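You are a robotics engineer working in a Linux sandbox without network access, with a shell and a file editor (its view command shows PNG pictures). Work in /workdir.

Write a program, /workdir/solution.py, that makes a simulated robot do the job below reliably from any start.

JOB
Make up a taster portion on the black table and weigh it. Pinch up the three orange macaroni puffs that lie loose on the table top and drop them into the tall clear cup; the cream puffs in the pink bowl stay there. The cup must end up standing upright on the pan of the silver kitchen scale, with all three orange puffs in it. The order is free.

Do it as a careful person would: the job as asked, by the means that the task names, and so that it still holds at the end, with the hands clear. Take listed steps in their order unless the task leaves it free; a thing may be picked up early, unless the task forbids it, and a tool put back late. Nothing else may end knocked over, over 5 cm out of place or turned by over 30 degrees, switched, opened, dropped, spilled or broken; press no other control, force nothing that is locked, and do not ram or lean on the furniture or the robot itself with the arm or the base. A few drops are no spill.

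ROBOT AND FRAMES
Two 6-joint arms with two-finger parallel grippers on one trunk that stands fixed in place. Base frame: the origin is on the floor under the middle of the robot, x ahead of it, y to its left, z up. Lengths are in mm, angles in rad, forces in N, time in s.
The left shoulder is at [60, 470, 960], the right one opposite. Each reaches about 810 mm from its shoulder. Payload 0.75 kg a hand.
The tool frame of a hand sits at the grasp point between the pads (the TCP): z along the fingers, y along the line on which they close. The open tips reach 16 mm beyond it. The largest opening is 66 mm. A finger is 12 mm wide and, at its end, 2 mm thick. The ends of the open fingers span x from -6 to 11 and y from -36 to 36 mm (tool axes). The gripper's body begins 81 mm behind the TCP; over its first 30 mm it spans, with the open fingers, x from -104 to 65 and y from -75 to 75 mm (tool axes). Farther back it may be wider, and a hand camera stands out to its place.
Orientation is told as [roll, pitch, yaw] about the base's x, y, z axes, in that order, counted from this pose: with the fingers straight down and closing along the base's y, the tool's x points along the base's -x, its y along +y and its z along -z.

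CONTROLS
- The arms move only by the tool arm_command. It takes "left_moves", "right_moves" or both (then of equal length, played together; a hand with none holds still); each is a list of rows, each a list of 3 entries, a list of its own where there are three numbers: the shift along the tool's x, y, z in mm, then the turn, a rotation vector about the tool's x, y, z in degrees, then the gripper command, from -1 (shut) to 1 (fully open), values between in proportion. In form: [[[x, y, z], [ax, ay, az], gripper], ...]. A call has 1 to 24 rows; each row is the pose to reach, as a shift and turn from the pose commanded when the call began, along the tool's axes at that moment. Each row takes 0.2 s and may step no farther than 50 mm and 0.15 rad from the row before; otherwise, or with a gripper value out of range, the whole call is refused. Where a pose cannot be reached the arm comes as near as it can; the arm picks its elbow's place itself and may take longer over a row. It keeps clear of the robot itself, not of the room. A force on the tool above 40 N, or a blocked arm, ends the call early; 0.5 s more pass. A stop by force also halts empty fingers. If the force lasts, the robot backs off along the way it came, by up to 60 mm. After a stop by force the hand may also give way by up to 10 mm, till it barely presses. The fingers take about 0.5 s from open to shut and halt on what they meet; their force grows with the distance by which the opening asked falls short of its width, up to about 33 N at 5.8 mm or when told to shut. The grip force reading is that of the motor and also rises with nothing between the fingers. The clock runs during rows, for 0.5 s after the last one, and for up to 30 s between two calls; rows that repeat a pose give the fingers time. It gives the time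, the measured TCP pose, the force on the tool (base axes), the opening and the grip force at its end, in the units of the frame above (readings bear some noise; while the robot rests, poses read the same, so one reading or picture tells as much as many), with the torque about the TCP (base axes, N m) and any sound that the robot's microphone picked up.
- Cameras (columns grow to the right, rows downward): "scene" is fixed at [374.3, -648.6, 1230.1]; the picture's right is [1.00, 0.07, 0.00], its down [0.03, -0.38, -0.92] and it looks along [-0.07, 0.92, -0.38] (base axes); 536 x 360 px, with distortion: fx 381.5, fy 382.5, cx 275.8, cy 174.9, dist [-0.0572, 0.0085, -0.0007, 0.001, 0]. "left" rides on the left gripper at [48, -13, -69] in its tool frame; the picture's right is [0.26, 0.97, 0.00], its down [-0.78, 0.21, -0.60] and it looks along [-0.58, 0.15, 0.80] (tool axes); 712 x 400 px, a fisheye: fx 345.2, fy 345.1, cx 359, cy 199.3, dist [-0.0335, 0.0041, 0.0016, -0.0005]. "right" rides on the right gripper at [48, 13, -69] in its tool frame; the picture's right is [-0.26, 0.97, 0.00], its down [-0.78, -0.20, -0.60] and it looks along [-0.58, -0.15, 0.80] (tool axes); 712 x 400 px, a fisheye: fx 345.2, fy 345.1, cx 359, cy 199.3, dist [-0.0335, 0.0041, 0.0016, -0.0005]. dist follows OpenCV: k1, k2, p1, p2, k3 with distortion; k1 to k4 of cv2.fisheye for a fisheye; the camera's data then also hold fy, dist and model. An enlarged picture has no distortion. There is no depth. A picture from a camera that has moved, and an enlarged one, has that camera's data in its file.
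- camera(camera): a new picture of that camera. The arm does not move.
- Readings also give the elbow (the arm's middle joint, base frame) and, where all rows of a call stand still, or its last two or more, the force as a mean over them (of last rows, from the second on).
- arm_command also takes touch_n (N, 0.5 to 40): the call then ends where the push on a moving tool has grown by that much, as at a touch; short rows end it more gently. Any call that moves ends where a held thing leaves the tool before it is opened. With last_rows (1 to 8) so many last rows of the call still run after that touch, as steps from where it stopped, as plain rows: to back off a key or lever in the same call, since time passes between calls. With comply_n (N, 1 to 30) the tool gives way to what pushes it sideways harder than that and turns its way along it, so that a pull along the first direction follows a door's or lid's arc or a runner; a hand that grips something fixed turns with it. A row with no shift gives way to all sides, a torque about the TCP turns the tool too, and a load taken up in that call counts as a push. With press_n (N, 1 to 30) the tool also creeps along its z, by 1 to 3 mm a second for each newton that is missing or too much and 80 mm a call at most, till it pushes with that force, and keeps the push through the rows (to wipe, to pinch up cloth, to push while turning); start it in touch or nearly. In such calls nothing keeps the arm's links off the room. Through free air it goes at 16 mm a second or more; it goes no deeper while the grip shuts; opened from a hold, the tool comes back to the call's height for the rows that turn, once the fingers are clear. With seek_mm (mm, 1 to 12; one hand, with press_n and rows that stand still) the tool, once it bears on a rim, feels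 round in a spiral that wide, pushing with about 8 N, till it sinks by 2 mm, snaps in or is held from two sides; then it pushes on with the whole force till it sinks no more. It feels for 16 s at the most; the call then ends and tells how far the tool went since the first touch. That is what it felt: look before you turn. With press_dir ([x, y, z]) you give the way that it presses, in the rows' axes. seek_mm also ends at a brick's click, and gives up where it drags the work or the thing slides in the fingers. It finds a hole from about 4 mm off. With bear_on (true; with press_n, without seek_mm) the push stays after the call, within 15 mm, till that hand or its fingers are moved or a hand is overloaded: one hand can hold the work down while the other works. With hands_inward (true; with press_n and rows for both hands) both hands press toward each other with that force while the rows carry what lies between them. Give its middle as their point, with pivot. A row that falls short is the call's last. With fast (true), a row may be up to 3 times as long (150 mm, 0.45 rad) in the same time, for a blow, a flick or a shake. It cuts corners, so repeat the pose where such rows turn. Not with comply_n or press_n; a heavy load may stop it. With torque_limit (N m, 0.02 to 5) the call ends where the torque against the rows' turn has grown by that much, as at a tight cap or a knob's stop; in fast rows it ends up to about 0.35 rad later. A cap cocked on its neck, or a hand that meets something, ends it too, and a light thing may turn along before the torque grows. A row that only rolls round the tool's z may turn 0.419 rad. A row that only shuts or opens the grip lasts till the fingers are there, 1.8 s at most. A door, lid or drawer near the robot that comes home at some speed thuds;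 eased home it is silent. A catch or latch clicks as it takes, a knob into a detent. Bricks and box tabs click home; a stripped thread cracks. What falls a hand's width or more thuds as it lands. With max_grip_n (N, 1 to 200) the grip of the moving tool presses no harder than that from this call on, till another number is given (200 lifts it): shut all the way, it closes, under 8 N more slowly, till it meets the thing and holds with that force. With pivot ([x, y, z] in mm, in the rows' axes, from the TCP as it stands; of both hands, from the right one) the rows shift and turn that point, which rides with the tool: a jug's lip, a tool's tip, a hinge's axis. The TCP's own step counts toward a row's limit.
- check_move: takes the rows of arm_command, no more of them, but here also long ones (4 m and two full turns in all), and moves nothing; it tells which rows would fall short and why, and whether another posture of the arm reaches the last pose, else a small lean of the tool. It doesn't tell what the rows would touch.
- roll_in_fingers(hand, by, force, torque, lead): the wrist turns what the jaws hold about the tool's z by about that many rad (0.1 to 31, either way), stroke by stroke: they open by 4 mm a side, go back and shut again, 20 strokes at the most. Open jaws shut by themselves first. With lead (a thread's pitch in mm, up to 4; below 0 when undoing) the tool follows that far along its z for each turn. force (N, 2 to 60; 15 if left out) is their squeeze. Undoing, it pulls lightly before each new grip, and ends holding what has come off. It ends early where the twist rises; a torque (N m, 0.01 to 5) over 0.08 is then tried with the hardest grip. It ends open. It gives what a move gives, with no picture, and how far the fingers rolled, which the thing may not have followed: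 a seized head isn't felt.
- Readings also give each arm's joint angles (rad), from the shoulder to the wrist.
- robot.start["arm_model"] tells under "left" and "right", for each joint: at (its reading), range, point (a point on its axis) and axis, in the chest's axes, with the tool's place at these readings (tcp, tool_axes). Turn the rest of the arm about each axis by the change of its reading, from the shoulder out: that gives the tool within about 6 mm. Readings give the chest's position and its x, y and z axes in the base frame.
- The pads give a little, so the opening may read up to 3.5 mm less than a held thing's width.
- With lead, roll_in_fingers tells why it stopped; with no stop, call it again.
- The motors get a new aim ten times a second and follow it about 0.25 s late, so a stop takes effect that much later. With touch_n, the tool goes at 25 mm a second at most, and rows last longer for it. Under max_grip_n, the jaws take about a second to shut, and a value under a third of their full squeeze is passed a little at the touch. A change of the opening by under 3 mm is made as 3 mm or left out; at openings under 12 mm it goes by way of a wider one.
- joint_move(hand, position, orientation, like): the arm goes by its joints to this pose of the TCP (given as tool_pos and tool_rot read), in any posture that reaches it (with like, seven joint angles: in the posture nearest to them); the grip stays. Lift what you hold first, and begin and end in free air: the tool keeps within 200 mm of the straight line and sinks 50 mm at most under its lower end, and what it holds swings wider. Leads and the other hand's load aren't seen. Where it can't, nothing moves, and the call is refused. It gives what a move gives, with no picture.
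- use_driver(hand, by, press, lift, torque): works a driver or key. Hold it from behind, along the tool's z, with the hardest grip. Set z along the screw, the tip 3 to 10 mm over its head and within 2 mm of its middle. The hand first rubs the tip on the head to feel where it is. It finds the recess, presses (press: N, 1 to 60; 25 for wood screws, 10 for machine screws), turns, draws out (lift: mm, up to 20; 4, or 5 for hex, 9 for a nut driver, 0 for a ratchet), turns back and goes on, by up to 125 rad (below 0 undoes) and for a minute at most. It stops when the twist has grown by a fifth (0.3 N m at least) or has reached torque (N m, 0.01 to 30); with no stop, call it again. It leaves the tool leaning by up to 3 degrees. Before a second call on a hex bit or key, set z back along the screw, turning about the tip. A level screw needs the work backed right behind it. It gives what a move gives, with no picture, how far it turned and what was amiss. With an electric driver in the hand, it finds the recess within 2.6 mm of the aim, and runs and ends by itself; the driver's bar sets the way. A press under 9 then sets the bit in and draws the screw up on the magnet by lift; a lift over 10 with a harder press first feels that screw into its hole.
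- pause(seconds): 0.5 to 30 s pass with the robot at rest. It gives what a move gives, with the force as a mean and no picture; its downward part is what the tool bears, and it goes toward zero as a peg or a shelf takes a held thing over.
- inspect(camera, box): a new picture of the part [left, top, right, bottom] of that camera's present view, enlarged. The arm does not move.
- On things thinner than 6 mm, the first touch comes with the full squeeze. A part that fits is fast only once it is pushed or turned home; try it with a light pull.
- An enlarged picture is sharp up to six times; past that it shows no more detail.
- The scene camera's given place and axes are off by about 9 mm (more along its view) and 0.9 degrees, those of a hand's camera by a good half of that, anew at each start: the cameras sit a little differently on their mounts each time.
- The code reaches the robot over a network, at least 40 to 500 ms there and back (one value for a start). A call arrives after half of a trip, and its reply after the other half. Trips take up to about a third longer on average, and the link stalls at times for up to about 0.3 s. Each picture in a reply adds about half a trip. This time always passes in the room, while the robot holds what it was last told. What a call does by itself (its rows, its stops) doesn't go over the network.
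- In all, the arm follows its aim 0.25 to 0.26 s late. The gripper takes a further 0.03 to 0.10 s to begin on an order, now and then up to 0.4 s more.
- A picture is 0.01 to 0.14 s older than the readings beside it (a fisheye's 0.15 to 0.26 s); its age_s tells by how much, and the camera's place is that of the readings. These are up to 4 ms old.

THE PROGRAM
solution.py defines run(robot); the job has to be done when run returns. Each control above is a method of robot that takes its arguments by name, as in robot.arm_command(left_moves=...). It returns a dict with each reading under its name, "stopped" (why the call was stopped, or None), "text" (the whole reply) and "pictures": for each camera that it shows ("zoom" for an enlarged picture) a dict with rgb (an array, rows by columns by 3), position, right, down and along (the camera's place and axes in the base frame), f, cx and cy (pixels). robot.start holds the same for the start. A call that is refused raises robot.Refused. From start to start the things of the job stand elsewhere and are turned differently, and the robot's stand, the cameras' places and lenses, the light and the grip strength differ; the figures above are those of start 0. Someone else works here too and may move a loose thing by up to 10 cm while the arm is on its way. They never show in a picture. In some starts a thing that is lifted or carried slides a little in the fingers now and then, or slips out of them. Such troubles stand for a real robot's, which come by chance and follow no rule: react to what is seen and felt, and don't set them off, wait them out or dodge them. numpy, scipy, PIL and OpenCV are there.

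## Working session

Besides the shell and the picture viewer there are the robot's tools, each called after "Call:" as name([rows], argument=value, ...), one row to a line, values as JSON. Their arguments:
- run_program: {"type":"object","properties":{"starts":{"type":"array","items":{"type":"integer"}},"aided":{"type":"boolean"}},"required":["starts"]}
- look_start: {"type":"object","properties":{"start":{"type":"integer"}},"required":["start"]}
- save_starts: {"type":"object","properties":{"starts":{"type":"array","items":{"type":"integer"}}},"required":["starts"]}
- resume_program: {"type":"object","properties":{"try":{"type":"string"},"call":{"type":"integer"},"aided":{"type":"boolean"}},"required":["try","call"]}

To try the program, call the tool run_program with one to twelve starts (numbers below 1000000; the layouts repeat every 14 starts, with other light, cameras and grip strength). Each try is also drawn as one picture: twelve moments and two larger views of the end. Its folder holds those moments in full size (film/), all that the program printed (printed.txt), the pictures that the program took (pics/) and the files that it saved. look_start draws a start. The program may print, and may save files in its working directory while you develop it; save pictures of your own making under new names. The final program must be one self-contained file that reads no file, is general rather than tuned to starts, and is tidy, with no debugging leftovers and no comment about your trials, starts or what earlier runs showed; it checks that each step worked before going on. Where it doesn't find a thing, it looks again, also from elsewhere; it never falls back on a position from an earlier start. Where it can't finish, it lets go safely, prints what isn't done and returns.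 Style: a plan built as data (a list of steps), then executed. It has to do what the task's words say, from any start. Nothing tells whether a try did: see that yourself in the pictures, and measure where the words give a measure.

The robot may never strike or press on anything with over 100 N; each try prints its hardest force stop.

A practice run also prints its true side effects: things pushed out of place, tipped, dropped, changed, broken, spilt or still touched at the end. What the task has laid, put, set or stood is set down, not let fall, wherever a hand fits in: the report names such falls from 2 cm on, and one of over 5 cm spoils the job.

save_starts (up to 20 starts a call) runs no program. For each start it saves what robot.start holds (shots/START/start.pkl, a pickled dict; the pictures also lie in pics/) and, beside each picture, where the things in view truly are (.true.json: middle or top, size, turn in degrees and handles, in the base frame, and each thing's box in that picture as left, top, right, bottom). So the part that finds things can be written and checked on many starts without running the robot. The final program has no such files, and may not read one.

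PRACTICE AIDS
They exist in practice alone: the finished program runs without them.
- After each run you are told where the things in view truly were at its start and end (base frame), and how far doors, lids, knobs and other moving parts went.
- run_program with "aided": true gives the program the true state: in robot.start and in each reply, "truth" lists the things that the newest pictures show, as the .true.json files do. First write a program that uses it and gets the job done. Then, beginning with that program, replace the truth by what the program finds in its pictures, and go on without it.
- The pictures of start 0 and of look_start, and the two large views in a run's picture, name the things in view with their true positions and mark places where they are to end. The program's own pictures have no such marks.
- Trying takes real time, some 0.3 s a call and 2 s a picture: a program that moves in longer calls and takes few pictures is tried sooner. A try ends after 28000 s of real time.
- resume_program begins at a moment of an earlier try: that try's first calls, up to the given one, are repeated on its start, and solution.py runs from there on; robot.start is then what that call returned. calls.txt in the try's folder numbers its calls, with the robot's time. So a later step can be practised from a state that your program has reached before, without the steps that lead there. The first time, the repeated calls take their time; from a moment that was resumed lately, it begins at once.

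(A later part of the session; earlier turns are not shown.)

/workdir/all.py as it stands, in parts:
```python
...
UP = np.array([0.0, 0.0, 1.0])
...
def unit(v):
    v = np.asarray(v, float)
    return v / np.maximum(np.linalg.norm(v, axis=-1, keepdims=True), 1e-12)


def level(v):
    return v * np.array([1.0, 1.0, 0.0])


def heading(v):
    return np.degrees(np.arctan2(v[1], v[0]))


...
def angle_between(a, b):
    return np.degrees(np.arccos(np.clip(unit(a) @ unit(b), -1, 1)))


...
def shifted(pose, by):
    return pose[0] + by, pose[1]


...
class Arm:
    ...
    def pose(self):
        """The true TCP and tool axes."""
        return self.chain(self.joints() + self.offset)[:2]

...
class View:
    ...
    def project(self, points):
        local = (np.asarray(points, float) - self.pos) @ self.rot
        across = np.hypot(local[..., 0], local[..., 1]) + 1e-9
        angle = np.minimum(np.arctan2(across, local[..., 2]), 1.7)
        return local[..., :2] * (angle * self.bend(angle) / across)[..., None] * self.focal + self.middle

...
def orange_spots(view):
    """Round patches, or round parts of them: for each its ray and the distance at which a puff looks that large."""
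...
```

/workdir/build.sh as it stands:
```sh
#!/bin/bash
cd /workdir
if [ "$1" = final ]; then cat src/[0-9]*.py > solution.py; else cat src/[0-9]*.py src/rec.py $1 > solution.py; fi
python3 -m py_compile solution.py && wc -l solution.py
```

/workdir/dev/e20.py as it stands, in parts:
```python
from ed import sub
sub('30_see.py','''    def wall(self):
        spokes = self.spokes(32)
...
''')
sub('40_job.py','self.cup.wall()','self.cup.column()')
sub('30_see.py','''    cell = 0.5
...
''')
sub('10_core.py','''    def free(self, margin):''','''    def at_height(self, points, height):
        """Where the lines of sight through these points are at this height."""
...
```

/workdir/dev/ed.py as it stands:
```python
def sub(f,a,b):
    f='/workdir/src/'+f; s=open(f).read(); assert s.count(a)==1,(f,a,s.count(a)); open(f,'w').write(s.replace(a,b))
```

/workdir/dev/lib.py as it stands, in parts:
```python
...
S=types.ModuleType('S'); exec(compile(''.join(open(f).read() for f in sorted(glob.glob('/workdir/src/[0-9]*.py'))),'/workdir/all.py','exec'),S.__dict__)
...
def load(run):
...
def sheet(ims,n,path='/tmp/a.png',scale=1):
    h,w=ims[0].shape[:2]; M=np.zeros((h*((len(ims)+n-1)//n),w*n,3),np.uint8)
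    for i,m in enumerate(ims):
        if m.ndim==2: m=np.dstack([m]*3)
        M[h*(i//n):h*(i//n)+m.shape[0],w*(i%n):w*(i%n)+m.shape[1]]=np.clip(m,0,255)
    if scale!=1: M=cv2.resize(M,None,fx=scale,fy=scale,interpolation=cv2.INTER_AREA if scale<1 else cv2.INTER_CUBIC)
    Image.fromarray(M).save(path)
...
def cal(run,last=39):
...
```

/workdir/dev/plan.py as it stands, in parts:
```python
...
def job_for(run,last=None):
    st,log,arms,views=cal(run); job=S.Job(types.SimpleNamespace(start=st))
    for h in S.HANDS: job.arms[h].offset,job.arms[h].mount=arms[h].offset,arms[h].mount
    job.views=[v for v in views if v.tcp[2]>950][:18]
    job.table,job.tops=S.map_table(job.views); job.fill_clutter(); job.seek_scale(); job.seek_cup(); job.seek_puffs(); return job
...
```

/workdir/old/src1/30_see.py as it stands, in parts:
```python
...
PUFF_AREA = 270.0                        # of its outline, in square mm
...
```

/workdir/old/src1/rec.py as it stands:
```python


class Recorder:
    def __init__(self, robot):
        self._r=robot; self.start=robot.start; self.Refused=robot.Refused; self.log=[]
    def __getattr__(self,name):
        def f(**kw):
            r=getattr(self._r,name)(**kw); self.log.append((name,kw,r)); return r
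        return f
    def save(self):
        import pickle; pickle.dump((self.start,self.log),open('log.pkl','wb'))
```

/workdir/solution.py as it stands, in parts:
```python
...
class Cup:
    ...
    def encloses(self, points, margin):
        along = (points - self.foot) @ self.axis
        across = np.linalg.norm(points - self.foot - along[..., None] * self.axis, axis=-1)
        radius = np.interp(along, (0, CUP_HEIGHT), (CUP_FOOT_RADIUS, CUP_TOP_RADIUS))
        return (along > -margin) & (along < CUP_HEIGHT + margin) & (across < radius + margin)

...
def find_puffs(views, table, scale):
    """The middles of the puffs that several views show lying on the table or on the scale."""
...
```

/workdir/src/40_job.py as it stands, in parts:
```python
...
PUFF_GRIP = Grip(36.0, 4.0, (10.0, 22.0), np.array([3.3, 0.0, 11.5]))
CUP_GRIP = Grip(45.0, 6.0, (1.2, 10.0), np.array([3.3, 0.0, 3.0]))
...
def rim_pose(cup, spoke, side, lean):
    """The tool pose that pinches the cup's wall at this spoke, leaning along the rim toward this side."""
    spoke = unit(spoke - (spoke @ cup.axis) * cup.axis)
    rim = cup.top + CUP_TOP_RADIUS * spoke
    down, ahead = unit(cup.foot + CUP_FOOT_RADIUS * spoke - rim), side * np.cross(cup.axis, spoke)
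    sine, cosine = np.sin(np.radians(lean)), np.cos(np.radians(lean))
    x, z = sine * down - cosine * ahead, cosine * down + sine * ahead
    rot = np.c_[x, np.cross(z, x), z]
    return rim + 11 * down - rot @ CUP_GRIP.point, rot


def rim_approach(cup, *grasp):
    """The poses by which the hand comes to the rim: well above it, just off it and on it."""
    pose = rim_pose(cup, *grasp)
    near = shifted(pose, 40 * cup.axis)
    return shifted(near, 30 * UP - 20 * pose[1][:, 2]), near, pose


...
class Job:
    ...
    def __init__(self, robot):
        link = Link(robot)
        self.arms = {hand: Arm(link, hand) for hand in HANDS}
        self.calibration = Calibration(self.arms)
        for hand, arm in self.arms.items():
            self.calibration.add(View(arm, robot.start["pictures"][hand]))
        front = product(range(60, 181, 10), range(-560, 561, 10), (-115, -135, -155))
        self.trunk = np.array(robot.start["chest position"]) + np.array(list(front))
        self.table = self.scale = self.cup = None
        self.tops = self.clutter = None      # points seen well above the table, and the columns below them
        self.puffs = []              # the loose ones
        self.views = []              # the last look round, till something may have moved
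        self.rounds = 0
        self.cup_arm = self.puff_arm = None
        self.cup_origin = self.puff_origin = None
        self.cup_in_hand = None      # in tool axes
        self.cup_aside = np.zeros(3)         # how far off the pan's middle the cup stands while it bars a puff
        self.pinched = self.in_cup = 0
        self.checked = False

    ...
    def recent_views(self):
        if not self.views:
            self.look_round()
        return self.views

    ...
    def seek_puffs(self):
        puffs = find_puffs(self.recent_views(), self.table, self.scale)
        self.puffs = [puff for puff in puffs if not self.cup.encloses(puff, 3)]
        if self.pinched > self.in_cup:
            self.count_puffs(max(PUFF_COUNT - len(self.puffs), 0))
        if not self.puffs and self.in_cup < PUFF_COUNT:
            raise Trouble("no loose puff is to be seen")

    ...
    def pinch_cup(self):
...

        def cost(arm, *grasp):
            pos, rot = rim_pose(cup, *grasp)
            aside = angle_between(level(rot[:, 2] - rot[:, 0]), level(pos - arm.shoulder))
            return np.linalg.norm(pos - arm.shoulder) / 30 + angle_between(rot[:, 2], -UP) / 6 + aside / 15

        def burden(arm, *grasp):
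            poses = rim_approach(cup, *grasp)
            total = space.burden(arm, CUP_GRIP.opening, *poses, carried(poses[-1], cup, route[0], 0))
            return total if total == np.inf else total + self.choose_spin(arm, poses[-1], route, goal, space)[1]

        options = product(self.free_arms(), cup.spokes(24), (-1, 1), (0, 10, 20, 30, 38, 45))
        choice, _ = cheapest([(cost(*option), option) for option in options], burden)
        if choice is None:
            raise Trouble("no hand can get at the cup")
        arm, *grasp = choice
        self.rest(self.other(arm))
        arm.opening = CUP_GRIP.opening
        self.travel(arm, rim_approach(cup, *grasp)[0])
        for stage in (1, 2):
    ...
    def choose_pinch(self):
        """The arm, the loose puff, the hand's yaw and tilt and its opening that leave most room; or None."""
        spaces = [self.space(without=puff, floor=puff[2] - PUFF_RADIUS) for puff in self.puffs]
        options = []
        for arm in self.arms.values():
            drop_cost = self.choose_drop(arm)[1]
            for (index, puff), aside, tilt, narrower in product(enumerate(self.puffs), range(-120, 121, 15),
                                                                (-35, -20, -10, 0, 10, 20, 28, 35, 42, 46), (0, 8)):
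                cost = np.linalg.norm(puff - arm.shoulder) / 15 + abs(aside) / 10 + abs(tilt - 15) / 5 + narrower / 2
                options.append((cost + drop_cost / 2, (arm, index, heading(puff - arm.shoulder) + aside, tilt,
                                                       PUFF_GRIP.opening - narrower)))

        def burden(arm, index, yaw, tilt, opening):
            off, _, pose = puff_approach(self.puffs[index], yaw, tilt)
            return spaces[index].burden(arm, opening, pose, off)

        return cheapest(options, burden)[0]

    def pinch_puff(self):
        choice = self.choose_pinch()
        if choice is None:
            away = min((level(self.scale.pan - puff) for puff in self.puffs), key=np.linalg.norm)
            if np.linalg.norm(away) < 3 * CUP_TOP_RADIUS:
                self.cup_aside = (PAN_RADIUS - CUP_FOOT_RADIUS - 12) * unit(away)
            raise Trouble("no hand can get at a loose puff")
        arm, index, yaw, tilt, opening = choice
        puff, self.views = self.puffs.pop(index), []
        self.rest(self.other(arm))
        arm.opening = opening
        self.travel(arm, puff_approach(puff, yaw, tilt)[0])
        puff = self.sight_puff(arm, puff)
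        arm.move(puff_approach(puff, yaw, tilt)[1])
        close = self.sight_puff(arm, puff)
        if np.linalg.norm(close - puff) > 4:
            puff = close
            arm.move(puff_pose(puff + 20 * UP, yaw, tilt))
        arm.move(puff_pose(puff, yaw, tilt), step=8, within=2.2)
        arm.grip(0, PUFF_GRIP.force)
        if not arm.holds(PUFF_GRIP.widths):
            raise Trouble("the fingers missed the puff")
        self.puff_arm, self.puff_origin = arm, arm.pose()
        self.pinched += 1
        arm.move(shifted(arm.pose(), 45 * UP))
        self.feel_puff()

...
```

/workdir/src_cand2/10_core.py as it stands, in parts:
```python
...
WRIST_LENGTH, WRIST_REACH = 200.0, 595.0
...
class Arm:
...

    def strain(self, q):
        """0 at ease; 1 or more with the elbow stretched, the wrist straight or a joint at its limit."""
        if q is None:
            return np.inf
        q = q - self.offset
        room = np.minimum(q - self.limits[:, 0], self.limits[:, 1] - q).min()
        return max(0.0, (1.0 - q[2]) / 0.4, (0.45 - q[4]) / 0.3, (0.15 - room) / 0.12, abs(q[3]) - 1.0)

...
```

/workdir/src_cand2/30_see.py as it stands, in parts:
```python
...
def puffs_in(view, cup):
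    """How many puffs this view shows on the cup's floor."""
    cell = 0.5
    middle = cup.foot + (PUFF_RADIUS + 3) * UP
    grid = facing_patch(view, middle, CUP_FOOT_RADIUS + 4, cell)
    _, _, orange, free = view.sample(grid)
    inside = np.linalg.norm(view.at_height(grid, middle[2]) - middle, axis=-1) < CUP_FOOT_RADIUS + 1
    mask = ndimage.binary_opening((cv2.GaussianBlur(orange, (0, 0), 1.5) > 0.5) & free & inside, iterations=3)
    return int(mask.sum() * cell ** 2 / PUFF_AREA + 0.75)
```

View /tmp/a.png

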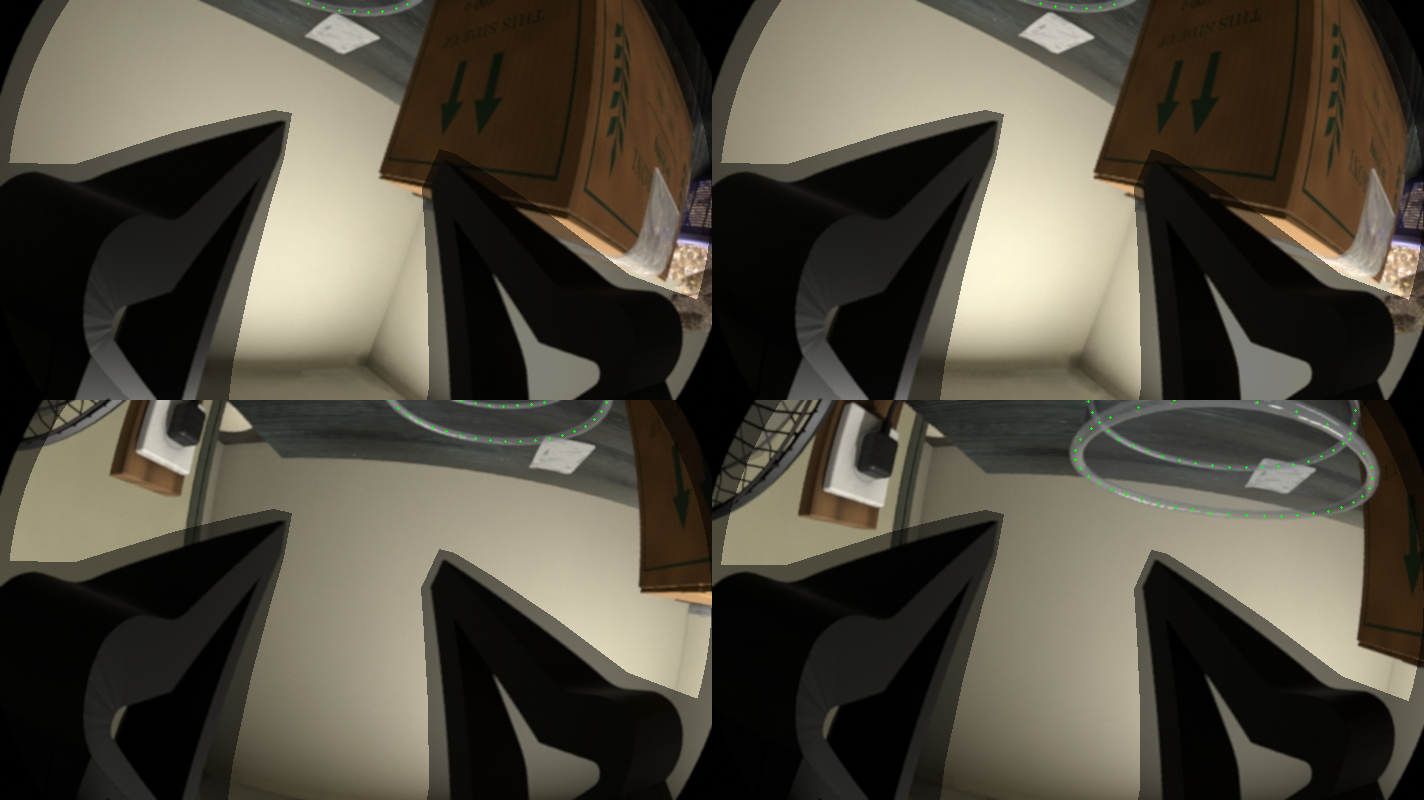

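```bash
cd /workdir/dev && python3 - <<'E'
from ed import sub
sub('30_see.py','''    mask = ndimage.binary_opening((cv2.GaussianBlur(orange, (0, 0), 1.5) > 0.5) & free & inside, iterations=3)
    return int(mask.sum() * cell ** 2 / PUFF_AREA + 0.75)''','''    solid = ndimage.binary_fill_holes((cv2.GaussianBlur(orange, (0, 0), 1.5) > 0.5) & free & inside)
    labels, _ = ndimage.label(ndimage.binary_opening(solid, iterations=4))
    return sum(int(area * cell ** 2 / PUFF_AREA + 0.75) for area in np.bincount(labels.ravel())[1:])''')
sub('40_job.py','''    return rim + 11 * down - rot @ CUP_GRIP.point, rot''','''    depth = np.interp(lean, (45, 56), (11, 4))      # the flatter the fingers, the sooner they meet the rim behind
    return rim + depth * down - rot @ CUP_GRIP.point, rot''')
sub('40_job.py','''    return shifted(near, 30 * UP - 20 * pose[1][:, 2]), near, pose''','''    return shifted(near, -50 * pose[1][:, 2]), near, pose''')
sub('40_job.py','''"""The poses by which the hand comes to the rim: well above it, just off it and on it."""''','''"""The poses by which the hand comes to the rim: well off it, just above it and on it."""''')
sub('40_job.py','''        def cost(arm, *grasp):
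            pos, rot = rim_pose(cup, *grasp)
            aside = angle_between(level(rot[:, 2] - rot[:, 0]), level(pos - arm.shoulder))
            return np.linalg.norm(pos - arm.shoulder) / 30 + angle_between(rot[:, 2], -UP) / 6 + aside / 15
''','''        def cost(arm, spoke, side, lean):
            pos, rot = rim_pose(cup, spoke, side, lean)
            aside = angle_between(level(rot[:, 2] - rot[:, 0]), level(pos - arm.shoulder))
            shallow = 20 * max(lean - 45, 0)     # a last resort for a cup that is far away
            return np.linalg.norm(pos - arm.shoulder) / 30 + angle_between(rot[:, 2], -UP) / 6 + aside / 15 + shallow
''')
sub('40_job.py','(0, 10, 20, 30, 38, 45))','(0, 10, 20, 30, 38, 45, 56))')
sub('40_job.py','''        self.puffs = []              # the loose ones
''','''        self.puffs = []              # the loose ones
        self.reached_for = []        # where a hand has gone for a puff
''')
sub('40_job.py','''        options = []
        for arm in self.arms.values():
            drop_cost''','''        doubts = [100 * sum(np.linalg.norm(puff - place) < 12 for place in self.reached_for) for puff in self.puffs]
        options = []
        for arm in self.arms.values():
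            drop_cost''')
sub('40_job.py','''                options.append((cost + drop_cost / 2, (arm, index, heading(puff - arm.shoulder) + aside, tilt,
                                                       PUFF_GRIP.opening - narrower)))''','''                options.append((cost + drop_cost / 2 + doubts[index],
                                (arm, index, heading(puff - arm.shoulder) + aside, tilt, PUFF_GRIP.opening - narrower)))''')
sub('40_job.py','''        puff, self.views = self.puffs.pop(index), []
''','''        puff, self.views = self.puffs.pop(index), []
        self.reached_for.append(puff)
''')
E
cd /workdir && diff -r src src_cand2; awk 'length>120' src/[0-9]*.py; cat dev/plan.py; cat dev/d26.py
echo "
_product=product
def product(*a,**k):
    if a and a[-1]==(0, 10, 20, 30, 38, 45, 56): a=a[:-1]+((56,),)
    return _product(*a,**k)
" > /tmp/flat.py; sed -i 's/if a and a\[-1\]==/if a and isinstance(a[-1],tuple) and a[-1]==/' /tmp/flat.py; ./build.sh /tmp/flat.py
```

```text
diff -r src/30_see.py src_cand2/30_see.py
355,357c355,356
<     solid = ndimage.binary_fill_holes((cv2.GaussianBlur(orange, (0, 0), 1.5) > 0.5) & free & inside)
<     labels, _ = ndimage.label(ndimage.binary_opening(solid, iterations=4))
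<     return sum(int(area * cell ** 2 / PUFF_AREA + 0.75) for area in np.bincount(labels.ravel())[1:])
---
>     mask = ndimage.binary_opening((cv2.GaussianBlur(orange, (0, 0), 1.5) > 0.5) & free & inside, iterations=3)
>     return int(mask.sum() * cell ** 2 / PUFF_AREA + 0.75)
diff -r src/40_job.py src_cand2/40_job.py
55,56c55
<     depth = np.interp(lean, (45, 56), (11, 4))      # the flatter the fingers, the sooner they meet the rim behind
<     return rim + depth * down - rot @ CUP_GRIP.point, rot
---
>     return rim + 11 * down - rot @ CUP_GRIP.point, rot
60c59
<     """The poses by which the hand comes to the rim: well off it, just above it and on it."""
---
>     """The poses by which the hand comes to the rim: well above it, just off it and on it."""
63c62
<     return shifted(near, -50 * pose[1][:, 2]), near, pose
---
>     return shifted(near, 30 * UP - 20 * pose[1][:, 2]), near, pose
112d110
<         self.reached_for = []        # where a hand has gone for a puff
313,314c311,312
<         def cost(arm, spoke, side, lean):
<             pos, rot = rim_pose(cup, spoke, side, lean)
---
>         def cost(arm, *grasp):
>             pos, rot = rim_pose(cup, *grasp)
316,317c314
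<             shallow = 20 * max(lean - 45, 0)     # a last resort for a cup that is far away
<             return np.linalg.norm(pos - arm.shoulder) / 30 + angle_between(rot[:, 2], -UP) / 6 + aside / 15 + shallow
---
>             return np.linalg.norm(pos - arm.shoulder) / 30 + angle_between(rot[:, 2], -UP) / 6 + aside / 15
324c321
<         options = product(self.free_arms(), cup.spokes(24), (-1, 1), (0, 10, 20, 30, 38, 45, 56))
---
>         options = product(self.free_arms(), cup.spokes(24), (-1, 1), (0, 10, 20, 30, 38, 45))
402d398
<         doubts = [100 * sum(np.linalg.norm(puff - place) < 12 for place in self.reached_for) for puff in self.puffs]
409,410c405,406
<                 options.append((cost + drop_cost / 2 + doubts[index],
<                                 (arm, index, heading(puff - arm.shoulder) + aside, tilt, PUFF_GRIP.opening - narrower)))
---
>                 options.append((cost + drop_cost / 2, (arm, index, heading(puff - arm.shoulder) + aside, tilt,
>                                                        PUFF_GRIP.opening - narrower)))
427d422
<         self.reached_for.append(puff)
# offline check of the choices on logged surveys
from lib import *
class Stop(Exception): pass
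def job_for(run,last=None):
    st,log,arms,views=cal(run); job=S.Job(types.SimpleNamespace(start=st))
    for h in S.HANDS: job.arms[h].offset,job.arms[h].mount=arms[h].offset,arms[h].mount
    job.views=[v for v in views if v.tcp[2]>950][:18]
    job.table,job.tops=S.map_table(job.views); job.fill_clutter(); job.seek_scale(); job.seek_cup(); job.seek_puffs(); return job
if __name__=='__main__':
  for run in sys.argv[1:]:
    job=job_for(run); print('==',run,job.cup.foot,job.scale.pan,len(job.clutter))
    ch=S.cheapest; res=[]
    def spy(o,b):
        r=ch(o,b); res.append(r); return r
    S.cheapest=spy
    def stop(*a): raise Stop
    job.rest=stop
    t=time.time()
    try: job.pinch_cup()
    except Stop: pass
    (arm,spoke,side,lean),c=res[-1]; pose=S.rim_pose(job.cup,spoke,side,lean); route=job.cup_route(job.scale.pan)
    print('cup',arm.hand,round(S.heading(spoke)),side,lean,round(c,1),arm.posture(*pose),job.choose_spin(arm,pose,route,job.scale.pan,job.space(without=job.cup)),len(route),round(time.time()-t,1))
    job.cup=S.Cup(job.scale.pan)
    for a in job.arms.values():
        p,c=job.choose_drop(a); print('drop',a.hand,round(c,1),p and (round(S.angle_between(p[1][:,2],-S.UP)),a.posture(*p)))
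    while job.puffs:
        P=list(job.puffs); t=time.time()
        try: job.pinch_puff()
        except Stop: pass
        (arm,i,yaw,tilt,op),c=res[-1]; print('puff',P[i],arm.hand,round(yaw),tilt,op,round(c,1),arm.posture(*S.puff_pose(P[i],yaw,tilt)),round(time.time()-t,1))
    S.cheapest=ch
  for a in job.arms.values():
    print([round(a.strain(a.posture(np.array([x,a.side*y,z]),S.attitude(a.side*yaw,tilt,a.side*bank))),1) for d in S.DETOURS for x,y,z,yaw,tilt,bank in S.SURVEY+d])
from plan import *
run=sys.argv[1]; job=job_for(run)
c0=job.cup.foot.copy(); out=[f'{run} cup {c0} pan {job.scale.pan}']
class Got(Exception): pass
def travel(arm,pose,low=False): raise Got(arm.hand,S.angle_between(pose[1][:,2],-S.UP))
job.rest=lambda a:None; job.travel=travel
tree=S.cKDTree(job.tops); 
ys=c0[1]+np.arange(100,-101,-25); out.append('    '+' '.join('%4d'%y for y in ys))
for x in c0[0]+np.arange(100,-101,-25):
    row=[]
    for y in ys:
        p=np.array([x,y,c0[2]]); cup=S.Cup(p)
        if np.linalg.norm(p-c0)>101: row.append('    '); continue
        if cup.encloses(job.tops,2).sum()>8 or (np.abs(job.scale.axes@(p-job.scale.middle))<np.array(S.SCALE_HALF_SIZE)+27).all(): row.append('   #'); continue
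        job.cup=cup
        try: job.pinch_cup()
        except Got as g: row.append(' %s%2d'%(g.args[0][0],g.args[1]))
        except S.Trouble: row.append('   -')
    out.append('%d '%x+' '.join(row))
print('\n'.join(out))
1485 solution.py
```

Call:
run_program(starts=[8,12,22], aided=true)

```text
start 8: the program ran to its end; ended at 234 s after 137 calls; force stops 0; side effects: none; picture: runs/020_start8/film.png
truly, at the start (base frame, mm): macaroni puff middle [326.0, -129.0, 728.0], turned 140.0 degrees; clear cup middle [637.0, 70.0, 795.0], turned 12.0 degrees; macaroni puff middle [283.0, -22.0, 728.0], turned -70.0 degrees; macaroni puff middle [444.0, -40.0, 728.0], turned -83.0 degrees; kitchen scale pan top [380.0, 148.0, 738.0], turned 0.0 degrees; kitchen scale middle [380.0, 130.0, 729.0], turned 0.0 degrees; fan rotor middle [577.0, -91.0, 825.0], turned to -0.0 degrees (shut 0.0, open 360.0); fan head middle [579.0, -93.0, 822.0], turned to 42.0 degrees (shut 0.0, open 60.0); clear tub middle [345.0, 308.0, 752.0], turned -89.0 degrees; zip bag middle [314.0, 302.0, 725.0]; zip bag middle [340.0, 308.0, 725.0]; kitchen scale tare button middle [435.0, 44.0, 739.0], slid to -0.0 (shut 0.0, open 2.0); zip bag middle [294.0, 314.0, 724.0]; zip bag middle [295.0, 318.0, 726.0]; zip bag middle [345.0, 320.0, 727.0]; zip bag middle [383.0, 323.0, 725.0]
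truly, at the end (base frame, mm): macaroni puff middle [384.0, 165.0, 749.0], turned -74.0 degrees; clear cup middle [380.0, 151.0, 813.0], turned -28.0 degrees; macaroni puff middle [367.0, 154.0, 749.0], turned 70.0 degrees; macaroni puff middle [395.0, 153.0, 750.0], turned -72.0 degrees; kitchen scale pan top [380.0, 148.0, 738.0], turned 0.0 degrees; clear tub middle [345.0, 308.0, 752.0], turned -89.0 degrees; zip bag middle [295.0, 318.0, 726.0]; zip bag middle [314.0, 302.0, 725.0]; zip bag middle [294.0, 314.0, 724.0]; zip bag middle [340.0, 308.0, 725.0]; zip bag middle [345.0, 320.0, 727.0]; zip bag middle [383.0, 323.0, 725.0]; zip bag middle [390.0, 325.0, 724.0]; kitchen scale middle [380.0, 130.0, 729.0], turned 0.0 degrees; macaroni puff middle [318.0, 439.0, 731.0], turned -70.0 degrees; macaroni puff middle [302.0, 447.0, 731.0], turned -65.0 degrees
truly, parts that move: fan rotor turns from 0 (shut) to 360 (open) degrees: -0 at the start, -0 to -0 on the way, -0 at the end; fan head turns from 0 (shut) to 60 (open) degrees: 42 at the start, 42 to 42 on the way, 42 at the end; kitchen scale tare button slides from 0 (shut) to 2 (open) mm: -0 at the start, -0 to -0 on the way, -0 at the end; box front flap turns from 0 (shut) to 170 (open) degrees: -0 at the start, -0 to -0 on the way, -0 at the end; box back flap turns from 0 (shut) to 170 (open) degrees: -0 at the start, -0 to -0 on the way, -0 at the end; fan switch slides from 0 (shut) to 14 (open) mm: 0 at the start, 0 to 0 on the way, 0 at the end
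Done: the cup stands on the pan with the three orange puffs in it.

start 12: the program ran to its end; ended at 216 s after 141 calls; force stops 0; side effects: none; picture: runs/020_start12/film.png
truly, at the start (base frame, mm): macaroni puff middle [311.0, -83.0, 728.0], turned -65.0 degrees; clear cup middle [662.0, 149.0, 795.0], turned 136.0 degrees; macaroni puff middle [349.0, -91.0, 728.0], turned -179.0 degrees; macaroni puff middle [449.0, 7.0, 728.0], turned 166.0 degrees; kitchen scale pan top [380.0, 198.0, 738.0], turned 0.0 degrees; kitchen scale middle [380.0, 180.0, 729.0], turned 0.0 degrees; kitchen scale tare button middle [435.0, 94.0, 739.0], slid to -0.0 (shut 0.0, open 2.0); clear tub middle [345.0, 358.0, 752.0], turned -89.0 degrees; fan rotor middle [577.0, -41.0, 825.0], turned to -0.0 degrees (shut 0.0, open 360.0); zip bag middle [340.0, 358.0, 725.0]; zip bag middle [314.0, 352.0, 725.0]; fan head middle [579.0, -43.0, 822.0], turned to 42.0 degrees (shut 0.0, open 60.0); zip bag middle [294.0, 364.0, 724.0]; zip bag middle [295.0, 368.0, 726.0]; zip bag middle [345.0, 370.0, 727.0]; zip bag middle [383.0, 373.0, 725.0]
truly, at the end (base frame, mm): macaroni puff middle [394.0, 185.0, 749.0], turned -74.0 degrees; clear cup middle [381.0, 192.0, 813.0], turned 134.0 degrees; macaroni puff middle [368.0, 202.0, 750.0], turned 12.0 degrees; macaroni puff middle [372.0, 183.0, 749.0], turned -159.0 degrees; kitchen scale pan top [380.0, 198.0, 738.0], turned 0.0 degrees; clear tub middle [345.0, 358.0, 752.0], turned -89.0 degrees; zip bag middle [314.0, 352.0, 725.0]; zip bag middle [295.0, 368.0, 726.0]; zip bag middle [294.0, 364.0, 724.0]; zip bag middle [340.0, 358.0, 725.0]; zip bag middle [345.0, 370.0, 727.0]; kitchen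 scale middle [380.0, 180.0, 729.0], turned 0.0 degrees; zip bag middle [383.0, 373.0, 725.0]; zip bag middle [390.0, 375.0, 724.0]; macaroni puff middle [318.0, 489.0, 731.0], turned -70.0 degrees; macaroni puff middle [302.0, 497.0, 731.0], turned -65.0 degrees
truly, parts that move: kitchen scale tare button slides from 0 (shut) to 2 (open) mm: -0 at the start, -0 to -0 on the way, -0 at the end; fan rotor turns from 0 (shut) to 360 (open) degrees: -0 at the start, -0 to -0 on the way, -0 at the end; fan head turns from 0 (shut) to 60 (open) degrees: 42 at the start, 42 to 42 on the way, 42 at the end; box front flap turns from 0 (shut) to 170 (open) degrees: -0 at the start, -0 to -0 on the way, -0 at the end; box back flap turns from 0 (shut) to 170 (open) degrees: -0 at the start, -0 to -0 on the way, -0 at the end; fan switch slides from 0 (shut) to 14 (open) mm: 0 at the start, 0 to 0 on the way, 0 at the end
Done: the cup stands on the pan with the three orange puffs in it.

start 22: the program ran to its end; ended at 219 s after 138 calls; force stops 0; side effects: none; picture: runs/020_start22/film.png
truly, at the start (base frame, mm): macaroni puff middle [326.0, -129.0, 728.0], turned 140.0 degrees; clear cup middle [637.0, 70.0, 795.0], turned 12.0 degrees; macaroni puff middle [283.0, -22.0, 728.0], turned -70.0 degrees; macaroni puff middle [444.0, -40.0, 728.0], turned -83.0 degrees; kitchen scale pan top [380.0, 148.0, 738.0], turned 0.0 degrees; kitchen scale middle [380.0, 130.0, 729.0], turned 0.0 degrees; fan rotor middle [577.0, -91.0, 825.0], turned to -0.0 degrees (shut 0.0, open 360.0); kitchen scale tare button middle [435.0, 44.0, 739.0], slid to -0.0 (shut 0.0, open 2.0); fan head middle [579.0, -93.0, 822.0], turned to 42.0 degrees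 (shut 0.0, open 60.0); clear tub middle [344.0, 308.0, 752.0], turned -89.0 degrees; zip bag middle [340.0, 308.0, 725.0]; zip bag middle [314.0, 302.0, 725.0]; zip bag middle [294.0, 314.0, 724.0]; zip bag middle [295.0, 318.0, 726.0]; zip bag middle [345.0, 320.0, 727.0]; zip bag middle [382.0, 323.0, 725.0]
truly, at the end (base frame, mm): macaroni puff middle [386.0, 136.0, 750.0], turned 58.0 degrees; clear cup middle [382.0, 150.0, 813.0], turned -20.0 degrees; macaroni puff middle [371.0, 142.0, 749.0], turned 137.0 degrees; macaroni puff middle [388.0, 157.0, 749.0], turned 116.0 degrees; kitchen scale pan top [380.0, 148.0, 738.0], turned 0.0 degrees; clear tub middle [344.0, 308.0, 752.0], turned -89.0 degrees; zip bag middle [295.0, 318.0, 726.0]; zip bag middle [314.0, 302.0, 725.0]; zip bag middle [294.0, 314.0, 724.0]; zip bag middle [340.0, 308.0, 725.0]; zip bag middle [345.0, 320.0, 727.0]; zip bag middle [382.0, 323.0, 725.0]; zip bag middle [390.0, 325.0, 724.0]; kitchen scale middle [380.0, 130.0, 729.0], turned 0.0 degrees; macaroni puff middle [318.0, 439.0, 731.0], turned -70.0 degrees; macaroni puff middle [302.0, 447.0, 731.0], turned -65.0 degrees
truly, parts that move: fan rotor turns from 0 (shut) to 360 (open) degrees: -0 at the start, -0 to -0 on the way, -0 at the end; kitchen scale tare button slides from 0 (shut) to 2 (open) mm: -0 at the start, -0 to -0 on the way, -0 at the end; fan head turns from 0 (shut) to 60 (open) degrees: 42 at the start, 42 to 42 on the way, 42 at the end; fan switch slides from 0 (shut) to 14 (open) mm: 0 at the start, 0 to 0 on the way, 0 at the end; box front flap turns from 0 (shut) to 170 (open) degrees: -0 at the start, -0 to -0 on the way, -0 at the end; box back flap turns from 0 (shut) to 170 (open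) degrees: -0 at the start, -0 to -0 on the way, -0 at the end
Done: the cup stands on the pan with the three orange puffs in it.
```

```bash
cd /workdir/dev && grep -h "FAILED" ../runs/020_*/notes.txt; for r in 010_start0 008_start1 010_start2 008_start3 009_start4 009_start5 010_start6 009_start7 010_start8 009_start9 009_start10 009_start11 010_start12 010_start13; do echo $r; done | xargs -P4 -I{} sh -c 'python3 plan.py {} 2>&1 | grep -E "^(==|cup|Trace|.*Error)" | tr "\n" " " | cut -c1-230; echo'
```

```text
== 010_start2 [594.3  120.34 722.32] [378.    99.   739.83] 8310 cup left -165 1 20 26.8 [ 0.59  0.8   1.03  0.17  0.98 -0.82] ((0,), 0.0) 5 0.6 

== 008_start3 [576.01  92.98 726.42] [381.   150.   743.07] 4760 cup left -135 1 30 26.8 [ 0.72  0.76  1.13 -0.1   0.72 -0.04] ((0,), np.float64(0.06182075088574181)) 5 0.3 

== 008_start1 [592.53  88.55 725.29] [378.    96.   743.18] 7343 cup left -135 1 30 27.8 [ 0.7   0.82  1.02 -0.09  0.77 -0.07] ((0,), 0.0) 5 0.3 

== 010_start0 [535.78  99.93 719.51] [378.   150.   736.85] 4960 cup left -165 1 10 23.6 [ 0.72  0.76  1.08  0.    1.09 -0.6 ] ((0,), 0.0) 5 0.7 

== 009_start5 [568.73 110.54 720.52] [375.  141.  737.1] 5432 cup left -135 1 20 25.2 [ 0.71  0.81  1.01 -0.1   0.96 -0.05] ((0,), 0.0) 5 0.5 

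== 010_start6 [530.45  54.91 719.15] [381.    96.   736.85] 9814 cup left -150 1 20 25.2 [ 0.8   0.8   1.04 -0.03  0.94 -0.26] ((0,), 0.0) 5 0.5 

== 009_start4 [583.37 167.77 724.53] [378.   153.   739.92] 7115 cup left -165 1 10 24.0 [ 0.57  0.74  1.09  0.04  1.1  -0.77] ((0,), 0.0) 5 0.4 

== 009_start7 [550.08  89.04 717.8 ] [384.    99.   735.66] 8399 cup left -150 1 20 25.1 [ 0.73  0.76  1.11  0.01  0.9  -0.35] ((0,), 0.0) 5 0.7 

== 009_start10 [539.65 105.31 716.86] [378.   150.   736.15] 8086 cup left 90 -1 10 23.6 [ 0.59  0.76  1.09 -0.    1.09  0.6 ] ((0,), 0.0) 5 0.6 Traceback (most recent call last): 

== 010_start8 [636.54  68.64 718.27] [378.   144.   736.46] 5165 cup left 90 -1 45 34.5 [ 0.67  0.89  1.02 -0.68  0.63  1.15] ((30,), np.float64(1.7901787482476608)) 5 0.9 Traceback (most recent call last): 

== 009_start9 [598.02 112.43 722.65] [429.   144.   739.56] 6504 cup left -135 1 30 27.1 [ 0.66  0.78  1.11 -0.06  0.72 -0.12] ((0,), 0.0) 5 0.4 

== 009_start11 [536.61 152.61 720.55] [381.   147.   739.58] 6301 cup left -135 1 10 21.4 [ 0.7   0.73  1.13 -0.11  1.1  -0.06] ((0,), 0.0) 3 0.1 

== 010_start13 [557.04  37.46 723.52] [378.    96.   740.36] 7807 cup left 75 -1 30 28.1 [ 0.69  0.8   1.07 -0.17  0.76  0.56] ((0,), 0.0) 5 0.2 

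== 010_start12 [662.28 145.28 723.82] [384.   195.   739.46] 3712 cup left 105 -1 38 31.8 [ 0.57  0.87  0.99 -0.57  0.81  1.16] ((0,), 0.0) 5 0.6 
```

```bash
cd /workdir && ./build.sh final && md5sum solution.py && awk 'length>120' solution.py; grep -nE "truth|pickle|open\(|print\(" solution.py; python3 -m pyflakes solution.py 2>&1 | head
```

```text
1429 solution.py
584e13f38cda22f0327fc35c505b45db  solution.py
44:        print(f"{name}: {trouble}")
1425:        print("Done: the cup stands on the pan with the three orange puffs in it.")
1429:    print("Not done: " + "; ".join(step.name for step in plan if not step.done()))
python3.13: No module named pyflakes
```

```bash
cd /workdir/dev && python3 plan.py 009_start10 2>&1 | tail -22 | cut -c1-200; python3 plan.py 010_start8 2>&1 | tail -22 | cut -c1-200
```

```text
== 009_start10 [539.65 105.31 716.86] [378.   150.   736.15] 8086
cup left 90 -1 10 23.6 [ 0.59  0.76  1.09 -0.    1.09  0.6 ] ((0,), 0.0) 5 0.2
drop left 2.0 (20, array([ 0.79,  0.2 ,  1.86,  0.  ,  0.73, -0.  ]))
drop right 4.9 (45, array([ 1.1 ,  0.81,  1.  ,  0.  ,  0.55, -0.  ]))
puff [ 299.81 -134.94  726.52] right 54 10 36.0 35.1 [ 0.95  0.56  1.98  0.    0.43 -0.  ] 0.1
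puff [ 416.64 -116.13  726.43] right 45 10 36.0 40.4 [ 0.78  0.75  1.56  0.    0.65 -0.  ] 0.1
puff [437.95  -3.24 726.32] right 66 20 36.0 47.9 [ 0.86  0.96  1.17  0.16  0.69 -0.4 ] 0.1
Traceback (most recent call last):
  File "/workdir/dev/plan.py", line 28, in <module>
    try: job.pinch_puff()
         ~~~~~~~~~~~~~~^^
  File "/workdir/all.py", line 1295, in pinch_puff
    raise Trouble("no hand can get at a loose puff")
S.Trouble: no hand can get at a loose puff
== 010_start8 [636.54  68.64 718.27] [378.   144.   736.46] 5165
cup left 90 -1 45 34.5 [ 0.67  0.89  1.02 -0.68  0.63  1.15] ((30,), np.float64(1.7901787482476608)) 5 0.7
drop left 2.0 (20, array([ 0.8 ,  0.21,  1.84, -0.  ,  0.74, -0.  ]))
drop right 4.5 (45, array([ 1.09,  0.79,  1.04,  0.  ,  0.53, -0.  ]))
puff [ 325.84 -130.04  727.65] right 52 10 36.0 35.9 [ 0.91  0.59  1.9   0.    0.48 -0.  ] 0.1
puff [282.24 -23.2  728.41] right 64 10 36.0 39.9 [ 1.11  0.74  1.58  0.    0.65 -0.  ] 0.1
puff [443.33 -40.9  727.41] right 48 10 36.0 44.8 [ 0.84  0.96  1.12  0.    0.89 -0.  ] 0.1
Traceback (most recent call last):
  File "/workdir/dev/plan.py", line 28, in <module>
    try: job.pinch_puff()
         ~~~~~~~~~~~~~~^^
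  File "/workdir/all.py", line 1295, in pinch_puff
    raise Trouble("no hand can get at a loose puff")
S.Trouble: no hand can get at a loose puff
```

```bash
cd /workdir/dev && cat > d34.py <<'E'
from plan import *
from multiprocessing import Pool
def f(run):
    job=job_for(run); st=load(run)[0]
    T=np.array([t['centre'] for t in st.get('truth',[]) if t['name']=='macaroni puff' and t['centre'][1]<290]).reshape(-1,3)
    extra=[p for p in job.puffs if len(job.puffs)>3 and (p[0]>520 or p[1]>200 or (len(T)==3 and np.linalg.norm(T-p,axis=1).min()>15))]
    ims=[]
    for p in extra:
        row=[]
        for v in job.views:
            uv=v.project(p)
            hit=any(np.degrees(np.arccos(min(1,ray@S.unit(p-v.pos))))<1.2 for ray,_ in S.orange_spots(v))
            if hit and len(row)<3:
                im=cv2.getRectSubPix(v.rgb,(60,60),tuple(map(float,uv))); im=cv2.resize(im,None,fx=3,fy=3,interpolation=cv2.INTER_CUBIC)
                cv2.circle(im,(90,90),25,(0,255,0),1); row.append(im)
        ims+=row+[np.zeros((180,180,3),np.uint8)]*(3-len(row))
    return run,len(job.puffs),extra,ims
if __name__=='__main__':
    runs=[r.split('/')[-2] for r in sorted(glob.glob('/workdir/runs/*/cal.pkl')) if r.split('/')[-2][:3] in ('008','009','010','012','016','019','020')]
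    with Pool(4) as p: R=p.map(f,runs)
    ims=[]
    for run,n,extra,i in R:
        if n!=3: print(run,n,extra); ims+=i
    print(len(R)); sheet(ims,6)
E
python3 d34.py
```

```text
009_start10 4 [array([816.93,  66.43, 726.03])]
010_start8 5 [array([817.54,  47.59, 727.82]), array([817.98,  69.19, 726.43])]
019_start8 5 [array([818.15,  47.91, 727.95]), array([818.55,  69.82, 726.67])]
020_start8 5 [array([817.38,  48.5 , 727.24]), array([817.6 ,  70.34, 726.  ])]
40
```

View /tmp/a.png

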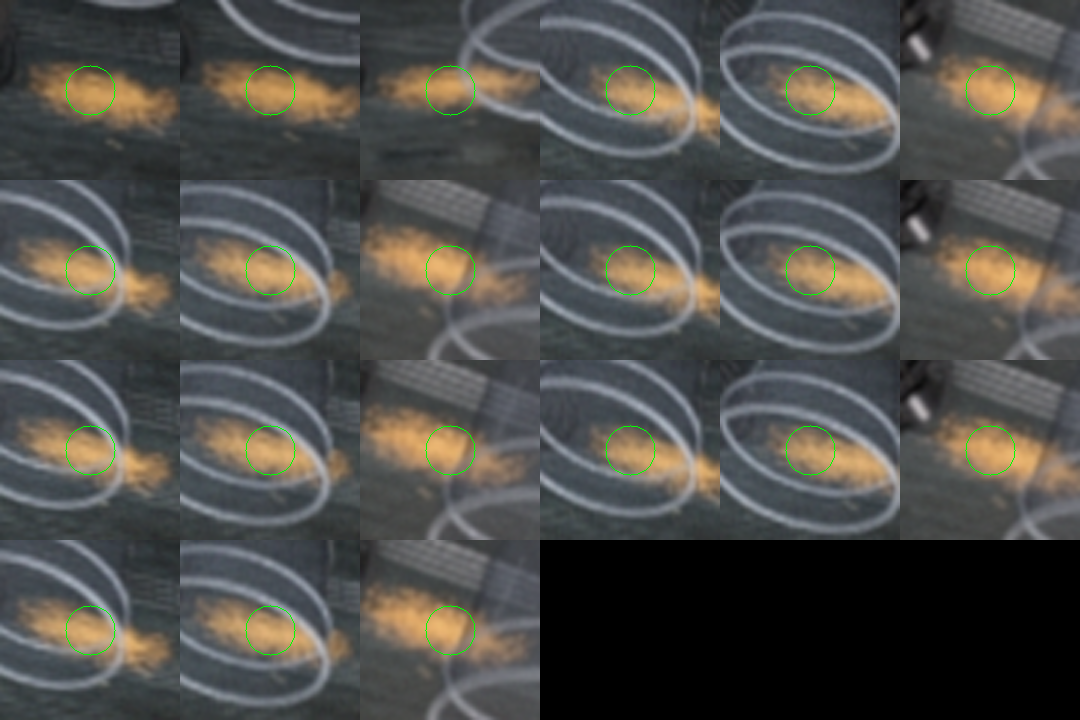

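```bash
cd /workdir/dev && python3 - <<'E'
from ed import sub
sub('10_core.py','''    def strain(self, q):''','''    def reaches(self, point):
        return np.linalg.norm(point - self.shoulder) < WRIST_REACH + WRIST_LENGTH

    def strain(self, q):''')
sub('40_job.py','''        puffs = find_puffs(self.recent_views(), self.table, self.scale)
        self.puffs = [puff for puff in puffs if not self.cup.encloses(puff, 3)]
''','''        self.puffs = [puff for puff in find_puffs(self.recent_views(), self.table, self.scale)
                      if not self.cup.encloses(puff, 3) and any(arm.reaches(puff) for arm in self.arms.values())]
''')
E
sed -i 's/print(len(R)); sheet(ims,6)/print(len(R))/' d34.py; python3 d34.py; cd /workdir && ./build.sh final && md5sum solution.py && awk 'length>120' solution.py; cp solution.py final_candidate_3.py; rm -rf src_cand3; cp -r src src_cand3
```

```text
40
1432 solution.py
ee10ec922d57807076fe7f97c2098fc4  solution.py
```

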